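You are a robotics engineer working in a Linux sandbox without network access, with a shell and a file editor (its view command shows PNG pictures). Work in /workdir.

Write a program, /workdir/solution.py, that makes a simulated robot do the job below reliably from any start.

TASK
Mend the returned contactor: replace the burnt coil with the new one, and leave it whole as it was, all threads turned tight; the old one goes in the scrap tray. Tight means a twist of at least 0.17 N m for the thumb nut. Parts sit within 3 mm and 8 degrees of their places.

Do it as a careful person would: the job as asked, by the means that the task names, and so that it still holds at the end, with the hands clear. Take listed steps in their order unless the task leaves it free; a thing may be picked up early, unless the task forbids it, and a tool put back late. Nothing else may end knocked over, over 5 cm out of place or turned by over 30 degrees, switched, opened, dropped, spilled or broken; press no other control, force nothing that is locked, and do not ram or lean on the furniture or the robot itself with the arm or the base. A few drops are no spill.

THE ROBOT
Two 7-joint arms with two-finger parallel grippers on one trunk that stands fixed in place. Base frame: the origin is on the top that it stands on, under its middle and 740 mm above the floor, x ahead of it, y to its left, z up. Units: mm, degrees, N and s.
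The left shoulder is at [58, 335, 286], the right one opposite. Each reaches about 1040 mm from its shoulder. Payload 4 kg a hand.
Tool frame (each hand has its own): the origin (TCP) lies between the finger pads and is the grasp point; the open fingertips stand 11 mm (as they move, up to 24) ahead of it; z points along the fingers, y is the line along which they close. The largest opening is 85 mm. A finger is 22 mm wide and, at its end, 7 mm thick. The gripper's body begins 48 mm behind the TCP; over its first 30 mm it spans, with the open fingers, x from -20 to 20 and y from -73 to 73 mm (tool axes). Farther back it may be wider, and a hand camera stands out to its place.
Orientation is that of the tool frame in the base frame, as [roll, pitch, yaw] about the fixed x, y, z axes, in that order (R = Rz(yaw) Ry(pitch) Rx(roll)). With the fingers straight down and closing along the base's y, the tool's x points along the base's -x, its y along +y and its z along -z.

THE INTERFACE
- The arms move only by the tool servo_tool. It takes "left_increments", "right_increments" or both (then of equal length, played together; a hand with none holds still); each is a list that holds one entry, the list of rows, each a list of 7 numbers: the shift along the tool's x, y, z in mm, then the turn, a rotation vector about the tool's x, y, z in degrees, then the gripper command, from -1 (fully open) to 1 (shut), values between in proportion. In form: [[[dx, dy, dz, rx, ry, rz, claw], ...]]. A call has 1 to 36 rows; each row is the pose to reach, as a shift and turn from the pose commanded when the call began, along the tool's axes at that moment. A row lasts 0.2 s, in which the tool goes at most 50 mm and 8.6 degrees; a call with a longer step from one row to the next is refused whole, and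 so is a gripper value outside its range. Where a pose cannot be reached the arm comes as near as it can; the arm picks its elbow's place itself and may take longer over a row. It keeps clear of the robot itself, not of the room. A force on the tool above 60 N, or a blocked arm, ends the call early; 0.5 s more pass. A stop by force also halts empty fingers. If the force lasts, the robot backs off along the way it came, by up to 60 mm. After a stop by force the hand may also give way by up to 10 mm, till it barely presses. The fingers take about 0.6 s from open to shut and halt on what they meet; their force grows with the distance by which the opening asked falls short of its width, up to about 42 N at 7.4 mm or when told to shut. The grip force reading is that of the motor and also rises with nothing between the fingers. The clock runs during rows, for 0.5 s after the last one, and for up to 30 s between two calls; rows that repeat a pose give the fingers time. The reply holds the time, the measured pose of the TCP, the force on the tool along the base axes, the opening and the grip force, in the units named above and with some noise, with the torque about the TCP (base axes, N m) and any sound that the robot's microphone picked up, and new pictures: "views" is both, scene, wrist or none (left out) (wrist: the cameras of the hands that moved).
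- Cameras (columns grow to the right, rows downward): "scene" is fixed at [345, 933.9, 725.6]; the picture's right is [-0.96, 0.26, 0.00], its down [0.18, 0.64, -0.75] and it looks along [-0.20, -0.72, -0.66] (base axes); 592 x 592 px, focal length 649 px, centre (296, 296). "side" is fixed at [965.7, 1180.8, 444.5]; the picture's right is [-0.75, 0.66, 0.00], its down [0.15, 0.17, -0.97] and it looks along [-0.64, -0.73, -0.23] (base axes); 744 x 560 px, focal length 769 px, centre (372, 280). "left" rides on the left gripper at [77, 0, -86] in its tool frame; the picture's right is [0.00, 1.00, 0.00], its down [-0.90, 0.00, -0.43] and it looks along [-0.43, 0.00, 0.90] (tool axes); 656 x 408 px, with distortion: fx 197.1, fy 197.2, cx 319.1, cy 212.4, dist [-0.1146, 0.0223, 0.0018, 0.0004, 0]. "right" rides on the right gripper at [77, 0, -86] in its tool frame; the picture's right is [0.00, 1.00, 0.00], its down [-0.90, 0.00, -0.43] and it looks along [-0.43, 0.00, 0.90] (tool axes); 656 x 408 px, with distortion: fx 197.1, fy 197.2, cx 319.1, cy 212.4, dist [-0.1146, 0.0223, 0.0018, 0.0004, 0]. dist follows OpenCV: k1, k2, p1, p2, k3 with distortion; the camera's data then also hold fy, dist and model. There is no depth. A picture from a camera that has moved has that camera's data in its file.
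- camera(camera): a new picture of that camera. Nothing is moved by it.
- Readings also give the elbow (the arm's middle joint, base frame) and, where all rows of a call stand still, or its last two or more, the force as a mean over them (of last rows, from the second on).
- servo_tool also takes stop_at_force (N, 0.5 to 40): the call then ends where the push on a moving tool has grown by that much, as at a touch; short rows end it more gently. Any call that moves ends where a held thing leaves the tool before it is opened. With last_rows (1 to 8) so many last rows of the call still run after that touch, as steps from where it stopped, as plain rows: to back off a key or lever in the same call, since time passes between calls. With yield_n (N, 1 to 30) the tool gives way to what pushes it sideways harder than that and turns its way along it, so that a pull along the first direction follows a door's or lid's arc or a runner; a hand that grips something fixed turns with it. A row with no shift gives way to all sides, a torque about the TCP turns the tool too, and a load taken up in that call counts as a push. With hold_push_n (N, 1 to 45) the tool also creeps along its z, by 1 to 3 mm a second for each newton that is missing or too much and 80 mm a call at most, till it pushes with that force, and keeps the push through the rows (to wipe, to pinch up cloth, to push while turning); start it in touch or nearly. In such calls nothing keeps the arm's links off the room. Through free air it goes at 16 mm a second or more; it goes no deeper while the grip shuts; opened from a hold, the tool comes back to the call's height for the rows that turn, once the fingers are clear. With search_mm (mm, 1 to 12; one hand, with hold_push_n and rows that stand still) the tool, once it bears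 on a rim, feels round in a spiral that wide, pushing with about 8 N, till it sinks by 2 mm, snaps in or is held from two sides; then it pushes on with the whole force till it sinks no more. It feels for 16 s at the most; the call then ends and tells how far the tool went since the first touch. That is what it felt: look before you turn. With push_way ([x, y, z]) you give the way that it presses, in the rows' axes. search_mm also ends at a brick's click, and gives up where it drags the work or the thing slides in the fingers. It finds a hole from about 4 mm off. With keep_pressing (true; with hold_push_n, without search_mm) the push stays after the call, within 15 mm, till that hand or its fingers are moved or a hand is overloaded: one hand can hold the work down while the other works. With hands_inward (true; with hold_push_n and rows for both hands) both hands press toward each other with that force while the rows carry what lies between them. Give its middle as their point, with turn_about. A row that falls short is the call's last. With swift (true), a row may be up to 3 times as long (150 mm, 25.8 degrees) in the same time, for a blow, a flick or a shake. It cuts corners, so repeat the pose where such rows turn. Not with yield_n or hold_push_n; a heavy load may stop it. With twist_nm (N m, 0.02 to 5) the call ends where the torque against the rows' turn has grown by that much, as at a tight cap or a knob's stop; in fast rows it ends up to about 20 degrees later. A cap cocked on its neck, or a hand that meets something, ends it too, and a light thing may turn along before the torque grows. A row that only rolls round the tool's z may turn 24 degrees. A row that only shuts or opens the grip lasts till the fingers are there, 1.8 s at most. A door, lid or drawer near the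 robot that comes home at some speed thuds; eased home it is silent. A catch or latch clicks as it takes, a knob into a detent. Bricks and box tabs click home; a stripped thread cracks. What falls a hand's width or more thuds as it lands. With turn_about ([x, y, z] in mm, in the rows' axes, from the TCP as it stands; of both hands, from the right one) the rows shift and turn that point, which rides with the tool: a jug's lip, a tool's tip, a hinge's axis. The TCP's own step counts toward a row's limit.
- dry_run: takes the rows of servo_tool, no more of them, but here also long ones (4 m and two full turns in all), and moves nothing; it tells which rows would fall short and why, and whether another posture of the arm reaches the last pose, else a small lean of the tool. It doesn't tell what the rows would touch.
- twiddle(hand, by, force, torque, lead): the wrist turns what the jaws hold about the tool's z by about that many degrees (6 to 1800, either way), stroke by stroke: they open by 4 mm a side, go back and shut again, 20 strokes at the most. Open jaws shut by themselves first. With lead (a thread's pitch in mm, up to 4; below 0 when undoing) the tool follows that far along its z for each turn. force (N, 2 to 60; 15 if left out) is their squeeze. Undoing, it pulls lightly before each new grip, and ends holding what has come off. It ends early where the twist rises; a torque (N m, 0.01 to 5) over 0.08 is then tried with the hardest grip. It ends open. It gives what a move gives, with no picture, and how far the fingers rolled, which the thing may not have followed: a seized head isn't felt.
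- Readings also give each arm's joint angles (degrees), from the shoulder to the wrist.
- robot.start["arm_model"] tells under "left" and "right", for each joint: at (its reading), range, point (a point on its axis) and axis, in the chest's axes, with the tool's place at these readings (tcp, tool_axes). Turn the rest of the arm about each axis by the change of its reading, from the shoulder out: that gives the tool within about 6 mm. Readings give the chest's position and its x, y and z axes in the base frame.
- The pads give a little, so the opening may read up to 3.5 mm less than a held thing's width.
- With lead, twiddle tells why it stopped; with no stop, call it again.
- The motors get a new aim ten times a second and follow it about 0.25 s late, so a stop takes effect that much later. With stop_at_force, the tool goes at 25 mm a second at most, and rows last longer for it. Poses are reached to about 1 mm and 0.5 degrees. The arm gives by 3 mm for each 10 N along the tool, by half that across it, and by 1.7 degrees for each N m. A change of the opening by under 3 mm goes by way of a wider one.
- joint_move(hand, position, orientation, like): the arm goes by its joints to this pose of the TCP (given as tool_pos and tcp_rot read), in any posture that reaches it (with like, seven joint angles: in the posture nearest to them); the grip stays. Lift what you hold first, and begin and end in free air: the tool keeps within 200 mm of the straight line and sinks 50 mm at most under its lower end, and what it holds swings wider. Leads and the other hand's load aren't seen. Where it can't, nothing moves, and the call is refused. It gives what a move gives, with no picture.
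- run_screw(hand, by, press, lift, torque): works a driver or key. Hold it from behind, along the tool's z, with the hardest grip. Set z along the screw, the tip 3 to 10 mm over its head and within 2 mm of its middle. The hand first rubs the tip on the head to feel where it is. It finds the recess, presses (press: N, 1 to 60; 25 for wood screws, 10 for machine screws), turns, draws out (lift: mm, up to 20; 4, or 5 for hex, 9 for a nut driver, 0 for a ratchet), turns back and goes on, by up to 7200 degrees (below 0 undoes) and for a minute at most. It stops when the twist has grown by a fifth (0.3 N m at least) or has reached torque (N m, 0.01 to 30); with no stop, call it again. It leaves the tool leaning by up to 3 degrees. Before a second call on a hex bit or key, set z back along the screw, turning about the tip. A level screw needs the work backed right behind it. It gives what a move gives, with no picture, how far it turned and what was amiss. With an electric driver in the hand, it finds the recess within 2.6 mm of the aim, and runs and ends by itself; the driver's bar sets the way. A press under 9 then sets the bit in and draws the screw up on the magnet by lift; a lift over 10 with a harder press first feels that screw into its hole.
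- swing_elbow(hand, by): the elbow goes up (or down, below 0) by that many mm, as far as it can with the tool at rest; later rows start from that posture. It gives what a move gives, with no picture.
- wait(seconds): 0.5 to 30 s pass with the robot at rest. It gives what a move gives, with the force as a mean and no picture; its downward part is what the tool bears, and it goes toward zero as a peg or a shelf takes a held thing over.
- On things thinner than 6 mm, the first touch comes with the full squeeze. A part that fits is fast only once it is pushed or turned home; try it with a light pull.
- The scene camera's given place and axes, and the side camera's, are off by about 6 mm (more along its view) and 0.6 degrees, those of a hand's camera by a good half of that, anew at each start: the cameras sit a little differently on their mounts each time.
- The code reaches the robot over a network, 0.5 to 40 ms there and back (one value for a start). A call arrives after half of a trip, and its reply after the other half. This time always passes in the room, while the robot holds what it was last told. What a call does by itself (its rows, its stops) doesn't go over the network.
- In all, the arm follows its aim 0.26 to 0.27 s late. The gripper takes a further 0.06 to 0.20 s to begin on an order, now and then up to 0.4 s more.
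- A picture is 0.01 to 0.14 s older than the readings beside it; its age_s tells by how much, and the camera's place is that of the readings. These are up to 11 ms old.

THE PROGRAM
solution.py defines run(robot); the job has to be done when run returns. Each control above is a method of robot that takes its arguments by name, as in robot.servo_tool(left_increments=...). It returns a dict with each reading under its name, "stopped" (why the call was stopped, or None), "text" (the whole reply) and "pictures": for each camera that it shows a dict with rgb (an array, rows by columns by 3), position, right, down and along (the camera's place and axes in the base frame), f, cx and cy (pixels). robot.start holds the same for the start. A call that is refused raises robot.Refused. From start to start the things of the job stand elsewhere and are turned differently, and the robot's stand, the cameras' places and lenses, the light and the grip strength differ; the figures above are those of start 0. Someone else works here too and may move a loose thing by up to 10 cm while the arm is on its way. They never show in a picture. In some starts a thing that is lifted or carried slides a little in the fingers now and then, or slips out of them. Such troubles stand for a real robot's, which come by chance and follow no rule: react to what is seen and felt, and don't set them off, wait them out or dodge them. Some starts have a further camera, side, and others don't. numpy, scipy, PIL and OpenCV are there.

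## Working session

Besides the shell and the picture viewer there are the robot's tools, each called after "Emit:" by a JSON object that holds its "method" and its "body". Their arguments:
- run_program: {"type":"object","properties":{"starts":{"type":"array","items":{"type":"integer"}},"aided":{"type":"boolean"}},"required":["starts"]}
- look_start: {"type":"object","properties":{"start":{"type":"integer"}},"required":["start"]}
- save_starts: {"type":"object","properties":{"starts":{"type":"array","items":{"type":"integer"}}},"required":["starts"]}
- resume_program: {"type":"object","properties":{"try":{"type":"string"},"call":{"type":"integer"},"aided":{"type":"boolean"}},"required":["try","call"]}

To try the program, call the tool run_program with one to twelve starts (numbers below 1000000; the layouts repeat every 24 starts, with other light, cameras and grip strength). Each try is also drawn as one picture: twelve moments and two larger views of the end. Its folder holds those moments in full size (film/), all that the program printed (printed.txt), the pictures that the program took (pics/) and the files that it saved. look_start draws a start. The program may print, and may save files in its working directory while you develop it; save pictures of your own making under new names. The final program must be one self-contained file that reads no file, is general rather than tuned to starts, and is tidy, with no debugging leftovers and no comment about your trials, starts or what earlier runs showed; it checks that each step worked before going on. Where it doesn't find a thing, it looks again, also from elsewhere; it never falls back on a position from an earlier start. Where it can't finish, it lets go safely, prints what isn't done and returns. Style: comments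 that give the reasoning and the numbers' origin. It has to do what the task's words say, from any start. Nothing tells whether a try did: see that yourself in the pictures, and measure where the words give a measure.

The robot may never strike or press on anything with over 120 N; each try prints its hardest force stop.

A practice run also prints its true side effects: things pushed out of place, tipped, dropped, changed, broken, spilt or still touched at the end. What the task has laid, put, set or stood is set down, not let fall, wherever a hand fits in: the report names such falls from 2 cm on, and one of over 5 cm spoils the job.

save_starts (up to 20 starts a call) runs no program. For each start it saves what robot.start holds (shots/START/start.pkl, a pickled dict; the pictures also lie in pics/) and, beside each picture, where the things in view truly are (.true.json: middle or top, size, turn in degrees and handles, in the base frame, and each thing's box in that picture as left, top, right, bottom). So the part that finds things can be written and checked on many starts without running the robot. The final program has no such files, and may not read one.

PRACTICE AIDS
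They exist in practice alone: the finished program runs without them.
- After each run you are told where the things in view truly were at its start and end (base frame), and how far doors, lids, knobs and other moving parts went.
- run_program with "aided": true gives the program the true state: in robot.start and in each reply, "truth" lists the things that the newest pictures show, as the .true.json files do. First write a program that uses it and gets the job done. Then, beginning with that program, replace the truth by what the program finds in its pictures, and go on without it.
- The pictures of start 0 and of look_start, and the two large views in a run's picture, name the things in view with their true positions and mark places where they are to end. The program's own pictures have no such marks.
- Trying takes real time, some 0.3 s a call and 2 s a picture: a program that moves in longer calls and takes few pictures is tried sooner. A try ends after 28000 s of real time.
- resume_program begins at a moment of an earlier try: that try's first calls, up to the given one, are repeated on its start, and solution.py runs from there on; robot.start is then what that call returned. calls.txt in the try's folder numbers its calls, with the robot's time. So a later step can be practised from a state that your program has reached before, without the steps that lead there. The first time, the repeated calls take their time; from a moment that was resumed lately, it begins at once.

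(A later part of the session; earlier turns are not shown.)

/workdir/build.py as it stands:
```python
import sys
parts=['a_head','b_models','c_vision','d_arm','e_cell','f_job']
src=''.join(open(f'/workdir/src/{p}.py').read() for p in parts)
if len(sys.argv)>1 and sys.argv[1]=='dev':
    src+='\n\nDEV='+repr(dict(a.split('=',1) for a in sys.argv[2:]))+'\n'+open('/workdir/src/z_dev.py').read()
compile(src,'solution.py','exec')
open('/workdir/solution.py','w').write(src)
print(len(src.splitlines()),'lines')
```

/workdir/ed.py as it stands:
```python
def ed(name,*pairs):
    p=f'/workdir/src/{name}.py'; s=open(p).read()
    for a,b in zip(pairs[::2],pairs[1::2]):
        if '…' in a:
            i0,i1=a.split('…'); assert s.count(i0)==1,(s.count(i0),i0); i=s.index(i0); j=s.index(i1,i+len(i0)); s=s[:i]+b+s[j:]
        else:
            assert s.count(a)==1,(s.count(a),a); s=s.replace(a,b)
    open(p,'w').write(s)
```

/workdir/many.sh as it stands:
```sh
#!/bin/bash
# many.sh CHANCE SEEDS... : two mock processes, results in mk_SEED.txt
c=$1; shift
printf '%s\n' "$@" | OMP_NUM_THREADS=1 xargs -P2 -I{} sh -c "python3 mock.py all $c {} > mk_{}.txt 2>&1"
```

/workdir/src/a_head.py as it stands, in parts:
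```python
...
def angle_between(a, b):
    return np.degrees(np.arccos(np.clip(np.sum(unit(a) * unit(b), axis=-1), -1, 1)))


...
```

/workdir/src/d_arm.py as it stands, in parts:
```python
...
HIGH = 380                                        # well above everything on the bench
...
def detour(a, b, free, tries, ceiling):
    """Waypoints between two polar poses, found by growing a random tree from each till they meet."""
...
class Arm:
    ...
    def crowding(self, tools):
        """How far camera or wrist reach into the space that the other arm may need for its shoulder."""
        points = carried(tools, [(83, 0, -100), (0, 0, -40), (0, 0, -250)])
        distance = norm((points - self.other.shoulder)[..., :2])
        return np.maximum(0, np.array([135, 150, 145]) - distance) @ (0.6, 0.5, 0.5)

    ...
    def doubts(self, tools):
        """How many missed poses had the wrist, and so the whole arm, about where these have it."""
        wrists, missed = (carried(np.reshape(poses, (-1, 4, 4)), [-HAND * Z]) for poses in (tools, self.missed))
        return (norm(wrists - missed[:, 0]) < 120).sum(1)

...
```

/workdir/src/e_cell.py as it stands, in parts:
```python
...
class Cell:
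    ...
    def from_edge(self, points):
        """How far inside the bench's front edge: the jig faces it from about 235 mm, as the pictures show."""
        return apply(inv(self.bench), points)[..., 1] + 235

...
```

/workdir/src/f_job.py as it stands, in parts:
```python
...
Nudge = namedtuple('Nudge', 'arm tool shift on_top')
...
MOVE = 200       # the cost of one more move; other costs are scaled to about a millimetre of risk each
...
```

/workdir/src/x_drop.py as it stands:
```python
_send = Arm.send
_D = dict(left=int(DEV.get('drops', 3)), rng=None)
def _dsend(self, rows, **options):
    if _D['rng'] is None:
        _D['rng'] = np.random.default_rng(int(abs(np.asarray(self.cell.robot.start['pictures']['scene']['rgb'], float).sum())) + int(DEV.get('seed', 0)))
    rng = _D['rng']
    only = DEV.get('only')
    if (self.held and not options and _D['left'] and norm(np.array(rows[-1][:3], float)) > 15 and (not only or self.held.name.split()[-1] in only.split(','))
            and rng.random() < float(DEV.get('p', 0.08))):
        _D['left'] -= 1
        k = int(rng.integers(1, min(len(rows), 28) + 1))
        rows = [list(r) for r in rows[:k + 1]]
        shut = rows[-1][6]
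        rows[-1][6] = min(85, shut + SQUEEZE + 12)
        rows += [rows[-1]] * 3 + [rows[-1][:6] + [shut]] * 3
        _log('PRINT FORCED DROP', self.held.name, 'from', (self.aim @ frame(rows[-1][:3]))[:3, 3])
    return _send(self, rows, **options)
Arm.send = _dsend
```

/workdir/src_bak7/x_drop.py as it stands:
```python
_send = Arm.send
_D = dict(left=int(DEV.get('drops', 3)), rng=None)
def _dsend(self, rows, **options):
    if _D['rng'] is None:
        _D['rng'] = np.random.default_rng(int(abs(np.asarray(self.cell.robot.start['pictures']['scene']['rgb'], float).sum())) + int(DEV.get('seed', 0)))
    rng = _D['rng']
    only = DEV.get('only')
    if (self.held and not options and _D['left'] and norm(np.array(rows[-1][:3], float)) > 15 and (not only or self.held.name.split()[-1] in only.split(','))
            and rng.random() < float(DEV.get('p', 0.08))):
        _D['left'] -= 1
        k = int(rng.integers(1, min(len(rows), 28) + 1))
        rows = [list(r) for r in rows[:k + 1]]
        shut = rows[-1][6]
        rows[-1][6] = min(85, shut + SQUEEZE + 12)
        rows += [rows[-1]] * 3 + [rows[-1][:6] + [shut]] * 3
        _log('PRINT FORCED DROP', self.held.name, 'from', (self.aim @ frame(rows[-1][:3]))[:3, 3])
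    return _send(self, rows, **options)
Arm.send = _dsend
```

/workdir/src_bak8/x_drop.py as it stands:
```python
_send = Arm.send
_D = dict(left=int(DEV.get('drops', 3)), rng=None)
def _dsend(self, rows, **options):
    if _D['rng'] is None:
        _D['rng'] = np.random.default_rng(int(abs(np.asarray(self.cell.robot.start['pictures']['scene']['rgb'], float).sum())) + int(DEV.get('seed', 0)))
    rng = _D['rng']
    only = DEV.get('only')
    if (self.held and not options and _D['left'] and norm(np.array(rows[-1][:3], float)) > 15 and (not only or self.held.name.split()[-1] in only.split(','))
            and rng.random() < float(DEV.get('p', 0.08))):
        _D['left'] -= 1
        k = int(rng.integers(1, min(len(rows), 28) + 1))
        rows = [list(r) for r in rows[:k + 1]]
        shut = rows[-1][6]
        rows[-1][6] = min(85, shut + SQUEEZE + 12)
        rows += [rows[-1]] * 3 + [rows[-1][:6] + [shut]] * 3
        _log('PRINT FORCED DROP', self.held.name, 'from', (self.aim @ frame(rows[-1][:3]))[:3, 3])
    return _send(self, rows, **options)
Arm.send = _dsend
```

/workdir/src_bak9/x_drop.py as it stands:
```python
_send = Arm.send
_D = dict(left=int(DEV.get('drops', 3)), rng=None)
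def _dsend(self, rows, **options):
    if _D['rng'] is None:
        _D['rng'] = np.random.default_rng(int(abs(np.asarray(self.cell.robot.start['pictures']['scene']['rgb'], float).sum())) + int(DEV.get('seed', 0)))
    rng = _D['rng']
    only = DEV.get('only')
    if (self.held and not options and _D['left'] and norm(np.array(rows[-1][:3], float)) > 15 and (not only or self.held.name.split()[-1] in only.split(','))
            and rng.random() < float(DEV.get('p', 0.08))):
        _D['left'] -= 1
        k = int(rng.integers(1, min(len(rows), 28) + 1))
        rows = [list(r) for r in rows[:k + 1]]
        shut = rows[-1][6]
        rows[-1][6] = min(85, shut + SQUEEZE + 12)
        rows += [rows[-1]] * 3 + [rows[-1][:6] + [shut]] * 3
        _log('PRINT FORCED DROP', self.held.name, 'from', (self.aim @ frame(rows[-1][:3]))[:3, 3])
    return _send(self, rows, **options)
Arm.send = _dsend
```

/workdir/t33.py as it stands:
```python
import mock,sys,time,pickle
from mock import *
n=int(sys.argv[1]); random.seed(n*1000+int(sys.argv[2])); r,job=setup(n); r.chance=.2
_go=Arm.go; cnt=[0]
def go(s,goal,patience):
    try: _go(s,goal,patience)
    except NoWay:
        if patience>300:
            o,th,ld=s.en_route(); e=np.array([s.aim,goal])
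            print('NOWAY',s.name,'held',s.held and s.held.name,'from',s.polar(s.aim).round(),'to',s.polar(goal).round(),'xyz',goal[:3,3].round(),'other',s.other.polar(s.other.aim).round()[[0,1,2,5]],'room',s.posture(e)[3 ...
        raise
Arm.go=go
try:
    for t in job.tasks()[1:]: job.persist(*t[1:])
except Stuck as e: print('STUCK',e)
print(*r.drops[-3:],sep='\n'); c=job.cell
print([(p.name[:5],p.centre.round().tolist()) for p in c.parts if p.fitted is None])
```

```bash
cd /workdir && python3 - <<'E'
from ed import ed
ed('f_job', """            for tool, least in zip(path[0, gap > 1.5], gap[gap > 1.5]):
                risk = 3 * (12 - least) + 0.3 * angle_between(tool[:3, 2], -Z) + 2 * arm.crowding(tool[None])[0]
                options.append((cost + risk, Nudge(arm, tool, shift, on_top)))
""", """            risks = (3 * (12 - gap) + 0.3 * angle_between(tools[:, :3, 2], -Z) + 2 * arm.crowding(tools)
                     + MOVE * arm.doubts(path[1]))
            options += [(cost + risks[i], Nudge(arm, tools[i], shift, on_top)) for i in np.flatnonzero(gap > 1.5)]
""")
ed('d_arm', """        attempts = [(free, HIGH, patience)]…            low = (way""", """        attempts = [(free, HIGH)]
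        if self.held:
            inland = functools.partial(free, brink=min(90, *self.cell.from_edge(ends[:, :3, 3]) - 15))
            attempts[:0] = [(inland, max(a[2], b[2]) + 40), (inland, HIGH)]
        for test, ceiling in attempts:
""")
ed('d_arm', "detour(a, b, test, tries, ceiling)", "detour(a, b, test, patience, ceiling)")
ed('d_arm', "chance.random(6) ** (1 + 4 * k / tries)", "chance.random(6) ** max(1, 6 * k / tries - 1)")
E
(OMP_NUM_THREADS=1 timeout 560 python3 mock.py 0,2,5,14,18,8,21,22,10,16 > m1.txt 2>&1 &); for a in "18 12" "2 14"; do echo "== $a"; OMP_NUM_THREADS=1 timeout 280 python3 -u t33.py $a 2>&1 | grep -E 'NOWAY|STUCK|Error|^\[|nudge' | sed -E 's/ +/ /g; s/\. / /g; s/\.\]/]/g; s/\[ /[/g; s/ gap w.*//' | cut -c1-200 | tail -9; done; sed -E 's/strokes.*\] \{/{/; s/edge.*len/len/' m1.txt
```

```text
== 18 12
NOWAY left held None from [60 380 380 0 -0 -0] to [-159 93 87 37 30 -51] xyz [-27 296 87] other [30 490 380 -0] room [24 6] gap [200 -12]
NOWAY left held None from [60 380 380 0 -0 -0] to [-159 93 87 37 30 -51] xyz [-27 296 87] other [30 490 380 0] room [24 6] gap [200 -12]
NOWAY left held None from [60 380 380 0 -0 -0] to [-159 93 87 37 30 -51] xyz [-27 296 87] other [30 490 380 0] room [24 6] gap [200 -12]
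NOWAY left held None from [60 380 380 0 -0 -0] to [-159 93 87 37 30 -51] xyz [-27 296 87] other [30 490 380 -0] room [24 6] gap [200 -12]
NOWAY left held None from [60 380 380 0 -0 -0] to [-159 93 87 37 30 -51] xyz [-27 296 87] other [30 490 380 0] room [24 6] gap [200 -12]
NOWAY left held None from [60 380 380 0 -0 -0] to [-159 93 87 37 30 -51] xyz [-27 296 87] other [30 490 380 0] room [24 6] gap [200 -12]
NOWAY left held None from [60 380 380 0 -0 -0] to [-159 93 87 37 30 -51] xyz [-27 296 87] other [30 490 380 -0] room [24 6] gap [200 -12]
STUCK there is no way to move the thumb nut
[('thumb', [22.0, 272.0, 12.0]), ('thumb', [103.0, 110.0, 9.0]), ('burnt', [40.0, 490.0, 20.0])]
== 2 14
NOWAY left held thumb nut from [-74 506 82 -35 15 -114] to [-86 558 175 9 -5 -117] xyz [102 -227 175] other [-90 380 380 -0] room [26 23] gap [53 -12]
[('burnt', [47.0, 163.0, 20.0])]
0 right ok lifts 11 drops 0 nudges 0 t 620 cpu 14 tight 3.4 other 26 {} len 3119 rows 201 mean h 88 >160: 0 [148, 139, 132, 130, 137]
2 left ok lifts 11 drops 0 nudges 0 t 669 cpu 16 tight 4.6 other 24 {} len 3573 rows 257 mean h 90 >160: 0 [137, 151, 132, 138, 132]
5 left ok lifts 11 drops 0 nudges 0 t 602 cpu 18 tight 4.8 other 4 {} len 2891 rows 190 mean h 93 >160: 0 [137, 132, 132, 130, 132]
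14 right ok lifts 11 drops 0 nudges 0 t 608 cpu 11 tight 3.6 other 25 {} len 2600 rows 172 mean h 94 >160: 0 [148, 137, 137, 130, 132]
18 right ok lifts 11 drops 0 nudges 0 t 641 cpu 33 tight 7.0 other 25 {} len 3941 rows 281 mean h 102 >160: 0 [137, 156, 143, 140, 157]
8 right ok lifts 11 drops 0 nudges 0 t 622 cpu 11 tight -2.9 other 22 {} len 3715 rows 254 mean h 89 >160: 0 [137, 137, 137, 130, 132]
21 right ok lifts 11 drops 0 nudges 0 t 601 cpu 8 tight -3.0 other 26 {} len 2768 rows 183 mean h 96 >160: 0 [137, 137, 137, 155, 137]
22 right ok lifts 11 drops 0 nudges 0 t 631 cpu 23 tight -3.1 other 26 {} len 3947 rows 270 mean h 115 >160: 31 [137, 154, 137, 130, 277]
10 right ok lifts 11 drops 0 nudges 0 t 589 cpu 7 tight -3.0 other 10 {} len 2812 rows 190 mean h 96 >160: 0 [137, 137, 137, 130, 137]
16 right ok lifts 11 drops 0 nudges 0 t 597 cpu 7 tight -2.9 other 11 {} len 3572 rows 230 mean h 92 >160: 0 [137, 137, 137, 130, 133]
```

```bash
cd /workdir && rm mk_*.txt; cp -r src src_bak10; python3 build.py dev limit=5000 extra=x_drop.py drops=2 p=0.1 seed=7 && (nohup ./many.sh 0.2 21 22 23 24 > /dev/null 2>&1 &)
```

```text
2568 lines
```

Emit:
{"method": "run_program", "body": {"starts": [720,722,725,734,738,742,733,721], "aided": true}}

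```text
start 720: the program ran to its end; ended at 1167 s after 512 calls; force stops 0; side effects: rw burnt was dropped, not set down; burnt coil was let fall 5 cm into its place; picture: runs/042_start720/film.png
truly, at the start (base frame, mm): new coil middle [68.0, -102.0, 22.0], turned 25.0 degrees; contact head middle [110.0, 175.0, 79.0], turned 90.0 degrees; thumb nut middle [110.0, 141.0, 110.0], turned 90.0 degrees; thumb nut middle [110.0, 209.0, 110.0], turned 90.0 degrees; burnt coil middle [112.0, 175.0, 42.0], turned 90.0 degrees; scrap tray top [191.0, 510.0, 4.0], turned 127.0 degrees; scrap tray middle [191.0, 510.0, 15.0], turned 127.0 degrees; magnet housing middle [110.0, 175.0, 62.0], turned 90.0 degrees; repair jig middle [110.0, 175.0, 9.0], turned 90.0 degrees; spare coil kit board middle [145.0, -133.0, 4.0], turned 85.0 degrees
truly, at the end (base frame, mm): new coil middle [112.0, 175.0, 42.0], turned 89.0 degrees; contact head middle [111.0, 175.0, 79.0], turned 89.0 degrees; thumb nut middle [110.0, 141.0, 110.0], turned -59.0 degrees; thumb nut middle [111.0, 209.0, 110.0], turned -103.0 degrees; burnt coil middle [191.0, 511.0, 22.0], turned 117.0 degrees; scrap tray top [191.0, 510.0, 4.0], turned 127.0 degrees; magnet housing middle [110.0, 175.0, 62.0], turned 89.0 degrees; repair jig middle [110.0, 175.0, 9.0], turned 90.0 degrees; coil change leaflet middle [-119.0, 270.0, 133.0], turned 89.0 degrees; spare coil kit board middle [145.0, -133.0, 4.0], turned 85.0 degrees; yellow box middle [-50.0, 655.0, 8.0], turned 91.0 degrees; scrap tray middle [191.0, 510.0, 15.0], turned 127.0 degrees
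Trying again: the head slipped out of the fingers.
Trying again: the burnt coil slipped out of the fingers.
Trying again: the head is not where it was.
Trying again: the head slipped out of the fingers.
The contactor is mended.

start 722: the program ran to its end; ended at 1059 s after 452 calls; force stops 0; side effects: none; picture: runs/042_start722/film.png
truly, at the start (base frame, mm): new coil middle [153.0, -420.0, 21.0], turned 103.0 degrees; contact head middle [60.0, -175.0, 79.0], turned 90.0 degrees; thumb nut middle [60.0, -209.0, 110.0], turned 90.0 degrees; thumb nut middle [60.0, -141.0, 110.0], turned 90.0 degrees; burnt coil middle [61.0, -175.0, 42.0], turned 90.0 degrees; scrap tray top [51.0, 156.0, 4.0], turned 65.0 degrees; spare coil kit board middle [137.0, -503.0, 4.0], turned 108.0 degrees
truly, at the end (base frame, mm): new coil middle [62.0, -175.0, 42.0], turned 89.0 degrees; contact head middle [60.0, -175.0, 79.0], turned 89.0 degrees; thumb nut middle [60.0, -209.0, 110.0], turned -31.0 degrees; thumb nut middle [60.0, -141.0, 110.0], turned -55.0 degrees; burnt coil middle [53.0, 152.0, 21.0], turned 121.0 degrees; scrap tray top [51.0, 156.0, 4.0], turned 65.0 degrees; magnet housing middle [60.0, -175.0, 62.0], turned 89.0 degrees; repair jig middle [60.0, -175.0, 9.0], turned 90.0 degrees; coil change leaflet middle [-226.0, -208.0, 133.0], turned 105.0 degrees; spare coil kit board middle [137.0, -502.0, 4.0], turned 108.0 degrees; scrap tray middle [51.0, 156.0, 15.0], turned 65.0 degrees
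The contactor is mended.

start 725: the simulator could not run this start; take another

start 734: the program ran to its end; ended at 999 s after 441 calls; force stops 0; side effects: none; picture: runs/042_start734/film.png
truly, at the start (base frame, mm): new coil middle [53.0, -121.0, 23.0], turned 75.0 degrees; contact head middle [110.0, 175.0, 79.0], turned 90.0 degrees; thumb nut middle [110.0, 141.0, 110.0], turned 90.0 degrees; thumb nut middle [110.0, 209.0, 110.0], turned 90.0 degrees; burnt coil middle [112.0, 175.0, 42.0], turned 90.0 degrees; scrap tray top [188.0, 475.0, 4.0], turned 58.0 degrees; magnet housing middle [110.0, 175.0, 62.0], turned 90.0 degrees; scrap tray middle [188.0, 475.0, 15.0], turned 58.0 degrees; spare coil kit board middle [128.0, -124.0, 4.0], turned 75.0 degrees; repair jig middle [110.0, 175.0, 9.0], turned 90.0 degrees
truly, at the end (base frame, mm): new coil middle [112.0, 175.0, 42.0], turned 89.0 degrees; sprung armature middle [111.0, 175.0, 70.0], turned 88.0 degrees; contact head middle [110.0, 175.0, 79.0], turned 89.0 degrees; thumb nut middle [110.0, 141.0, 110.0], turned -62.0 degrees; thumb nut middle [111.0, 209.0, 110.0], turned 149.0 degrees; burnt coil middle [181.0, 458.0, 21.0], turned -60.0 degrees; scrap tray top [188.0, 475.0, 4.0], turned 58.0 degrees; magnet housing middle [110.0, 175.0, 62.0], turned 89.0 degrees; repair jig middle [110.0, 175.0, 9.0], turned 90.0 degrees; coil change leaflet middle [-191.0, 136.0, 133.0], turned 86.0 degrees; spare coil kit board middle [128.0, -124.0, 4.0], turned 75.0 degrees; yellow box middle [-50.0, 655.0, 8.0], turned 91.0 degrees; scrap tray middle [188.0, 475.0, 15.0], turned 58.0 degrees
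Trying again: the thumb nut slipped out of the fingers.
The contactor is mended.

start 738: the simulator could not run this start; take another

start 742: the program ran to its end; ended at 1195 s after 530 calls; force stops 0; side effects: none; picture: runs/042_start742/film.png
truly, at the start (base frame, mm): new coil middle [248.0, 491.0, 17.0], turned -118.0 degrees; contact head middle [140.0, 175.0, 79.0], turned -90.0 degrees; thumb nut middle [140.0, 209.0, 110.0], turned -90.0 degrees; thumb nut middle [140.0, 141.0, 110.0], turned -90.0 degrees; burnt coil middle [138.0, 175.0, 42.0], turned -90.0 degrees; scrap tray top [70.0, -173.0, 4.0], turned -114.0 degrees; coil change leaflet middle [366.0, 76.0, 133.0], turned -76.0 degrees; magnet housing middle [140.0, 175.0, 62.0], turned -90.0 degrees; repair jig middle [140.0, 175.0, 9.0], turned -90.0 degrees
truly, at the end (base frame, mm): new coil middle [138.0, 175.0, 42.0], turned -91.0 degrees; sprung armature middle [139.0, 175.0, 70.0], turned -91.0 degrees; contact head middle [140.0, 175.0, 79.0], turned -91.0 degrees; thumb nut middle [140.0, 209.0, 110.0], turned 127.0 degrees; thumb nut middle [140.0, 141.0, 110.0], turned 125.0 degrees; burnt coil middle [74.0, -165.0, 21.0], turned -121.0 degrees; scrap tray top [70.0, -173.0, 4.0], turned -114.0 degrees; magnet housing middle [140.0, 175.0, 62.0], turned -90.0 degrees; repair jig middle [140.0, 175.0, 9.0], turned -90.0 degrees; coil change leaflet middle [366.0, 76.0, 133.0], turned -76.0 degrees; spare coil kit board middle [56.0, 483.0, 4.0], turned -110.0 degrees
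Trying again: the head slipped out of the fingers.
Trying again: the armature slipped out of the fingers.
The contactor is mended.

start 733: the program ran to its end; ended at 1504 s after 662 calls; force stops 0; side effects: none; picture: runs/042_start733/film.png
truly, at the start (base frame, mm): new coil middle [154.0, 465.0, 25.0], turned -54.0 degrees; contact head middle [140.0, 175.0, 79.0], turned -90.0 degrees; thumb nut middle [140.0, 209.0, 110.0], turned -90.0 degrees; thumb nut middle [140.0, 141.0, 110.0], turned -90.0 degrees; burnt coil middle [138.0, 175.0, 42.0], turned -90.0 degrees; scrap tray top [73.0, -166.0, 4.0], turned -105.0 degrees; coil change leaflet middle [438.0, 133.0, 133.0], turned -76.0 degrees; magnet housing middle [140.0, 175.0, 62.0], turned -90.0 degrees; repair jig middle [140.0, 175.0, 9.0], turned -90.0 degrees; yellow box middle [300.0, -305.0, 8.0], turned -89.0 degrees; scrap tray middle [73.0, -166.0, 15.0], turned -105.0 degrees
truly, at the end (base frame, mm): new coil middle [138.0, 175.0, 42.0], turned -91.0 degrees; contact head middle [140.0, 175.0, 79.0], turned -91.0 degrees; thumb nut middle [140.0, 209.0, 110.0], turned -24.0 degrees; thumb nut middle [140.0, 141.0, 110.0], turned 125.0 degrees; burnt coil middle [74.0, -164.0, 21.0], turned -118.0 degrees; scrap tray top [73.0, -166.0, 4.0], turned -105.0 degrees; magnet housing middle [140.0, 175.0, 62.0], turned -91.0 degrees; repair jig middle [140.0, 175.0, 9.0], turned -90.0 degrees; coil change leaflet middle [438.0, 133.0, 133.0], turned -76.0 degrees; spare coil kit board middle [118.0, 481.0, 4.0], turned -96.0 degrees; scrap tray middle [73.0, -166.0, 15.0], turned -105.0 degrees
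Trying again: the thumb nut slipped out of the fingers.
Trying again: the head slipped out of the fingers.
Trying again: the head is not where it was.
Trying again: the head is not where it was.
Trying again: the thumb nut slipped out of the fingers.
Trying again: the thumb nut has shifted.
Trying again: the place for the thumb nut is not clear.
Trying again: the place for the thumb nut is not clear.
Trying again: the place for the thumb nut is not clear.
Trying again: the place for the thumb nut is not clear.
Trying again: the place for the thumb nut is not clear.
Trying again: the place for the thumb nut is not clear.
Trying again: the place for the thumb nut is not clear.
Trying again: the place for the thumb nut is not clear.
Trying again: the place for the thumb nut is not clear.
Trying again: the place for the thumb nut is not clear.
Trying again: the place for the thumb nut is not clear.
Trying again: the thumb nut slipped out of the fingers.
The contactor is mended.

start 721: the program ran to its end; ended at 984 s after 428 calls; force stops 0; side effects: none; picture: runs/042_start721/film.png
truly, at the start (base frame, mm): new coil middle [480.0, 492.0, 17.0], turned -78.0 degrees; contact head middle [364.0, 378.0, 79.0], turned -135.0 degrees; thumb nut middle [388.0, 402.0, 110.0], turned -135.0 degrees; thumb nut middle [340.0, 354.0, 110.0], turned -135.0 degrees; burnt coil middle [363.0, 379.0, 42.0], turned -135.0 degrees; scrap tray top [130.0, 132.0, 4.0], turned -138.0 degrees; coil change leaflet middle [564.0, 235.0, 133.0], turned -141.0 degrees; magnet housing middle [364.0, 378.0, 62.0], turned -135.0 degrees; repair jig middle [364.0, 378.0, 9.0], turned -135.0 degrees; yellow box middle [138.0, -74.0, 8.0], turned -134.0 degrees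; scrap tray middle [130.0, 132.0, 15.0], turned -138.0 degrees; spare coil kit board middle [558.0, 639.0, 4.0], turned -131.0 degrees
truly, at the end (base frame, mm): new coil middle [362.0, 379.0, 42.0], turned -135.0 degrees; contact head middle [364.0, 378.0, 79.0], turned -135.0 degrees; thumb nut middle [388.0, 402.0, 110.0], turned 88.0 degrees; thumb nut middle [340.0, 355.0, 110.0], turned 48.0 degrees; burnt coil middle [129.0, 133.0, 22.0], turned 138.0 degrees; scrap tray top [130.0, 132.0, 4.0], turned -138.0 degrees; magnet housing middle [364.0, 379.0, 62.0], turned -135.0 degrees; repair jig middle [364.0, 378.0, 9.0], turned -135.0 degrees; coil change leaflet middle [564.0, 235.0, 133.0], turned -141.0 degrees; spare coil kit board middle [558.0, 639.0, 4.0], turned -131.0 degrees; yellow box middle [138.0, -74.0, 8.0], turned -134.0 degrees; scrap tray middle [130.0, 132.0, 15.0], turned -138.0 degrees
Trying again: the thumb nut slipped out of the fingers.
Trying again: the burnt coil slipped out of the fingers.
Trying again: the head slipped out of the fingers.
The contactor is mended.
```

```bash
cd /workdir && ls && grep -v ' ok ' mk_2*.txt | cut -c1-330; wc -l src/*.py; ls runs 2>/dev/null | tail -5
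```

```text
__pycache__
ana.py
build.py
devlib.py
dry.pkl
e1.py
e2.py
e3.py
e4.py
e5.py
e6.py
e7.py
ed.py
explore_full.py
gmap.py
lg.sh
m1.txt
m2.txt
many.sh
mk_21.txt
mk_22.txt
mk_23.txt
mk_24.txt
mm.py
mock.py
mock_old.py
montage.py
off.py
pics
runs
shots
solution.py
solution_ok037.py
src
src_bak1
src_bak10
src_bak2
src_bak3
src_bak4
src_bak5
src_bak6
src_bak7
src_bak8
src_bak9
start0
sv.py
t1.py
t10.py
t11.py
t12.py
t13.py
t14.py
t15.py
t16.py
t17.py
t18.py
t19.py
t2.py
t20.py
t21.py
t22.py
t23.py
t24.py
t25.py
t26.py
t27.py
t28.py
t29.py
t3.py
t30.py
t31.py
t32.py
t33.py
t4.py
t5.py
t6.py
t7.py
t8.py
t9.py
t_overlay.py
vt.py
mk_21.txt:   VIEWS 0 burnt coil [-130.6  304.3   21.6]
mk_21.txt:18 right STUCK put the burnt coil in the scrap tray: no view LAST ['burnt coil up[0.  1.  0.1] at[129. 141.]'] lifts 6 drops 3 nudges 0 t 348 cpu 24 tight 8.5 other 20 strokes  {} edge [115, 119, 235, 235] len 920 rows 73 mean h 94 >160: 0 [130, 147, 75, 130]
    99 src/a_head.py
   193 src/b_models.py
   304 src/c_vision.py
   491 src/d_arm.py
   502 src/e_cell.py
   759 src/f_job.py
    18 src/x_drop.py
    21 src/x_dry.py
    30 src/x_play.py
    40 src/x_resume.py
    34 src/x_tight.py
    14 src/x_tight2.py
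    18 src/x_tight3.py
   217 src/z_dev.py
  2740 total
042_start725
042_start733
042_start734
042_start738
042_start742
```

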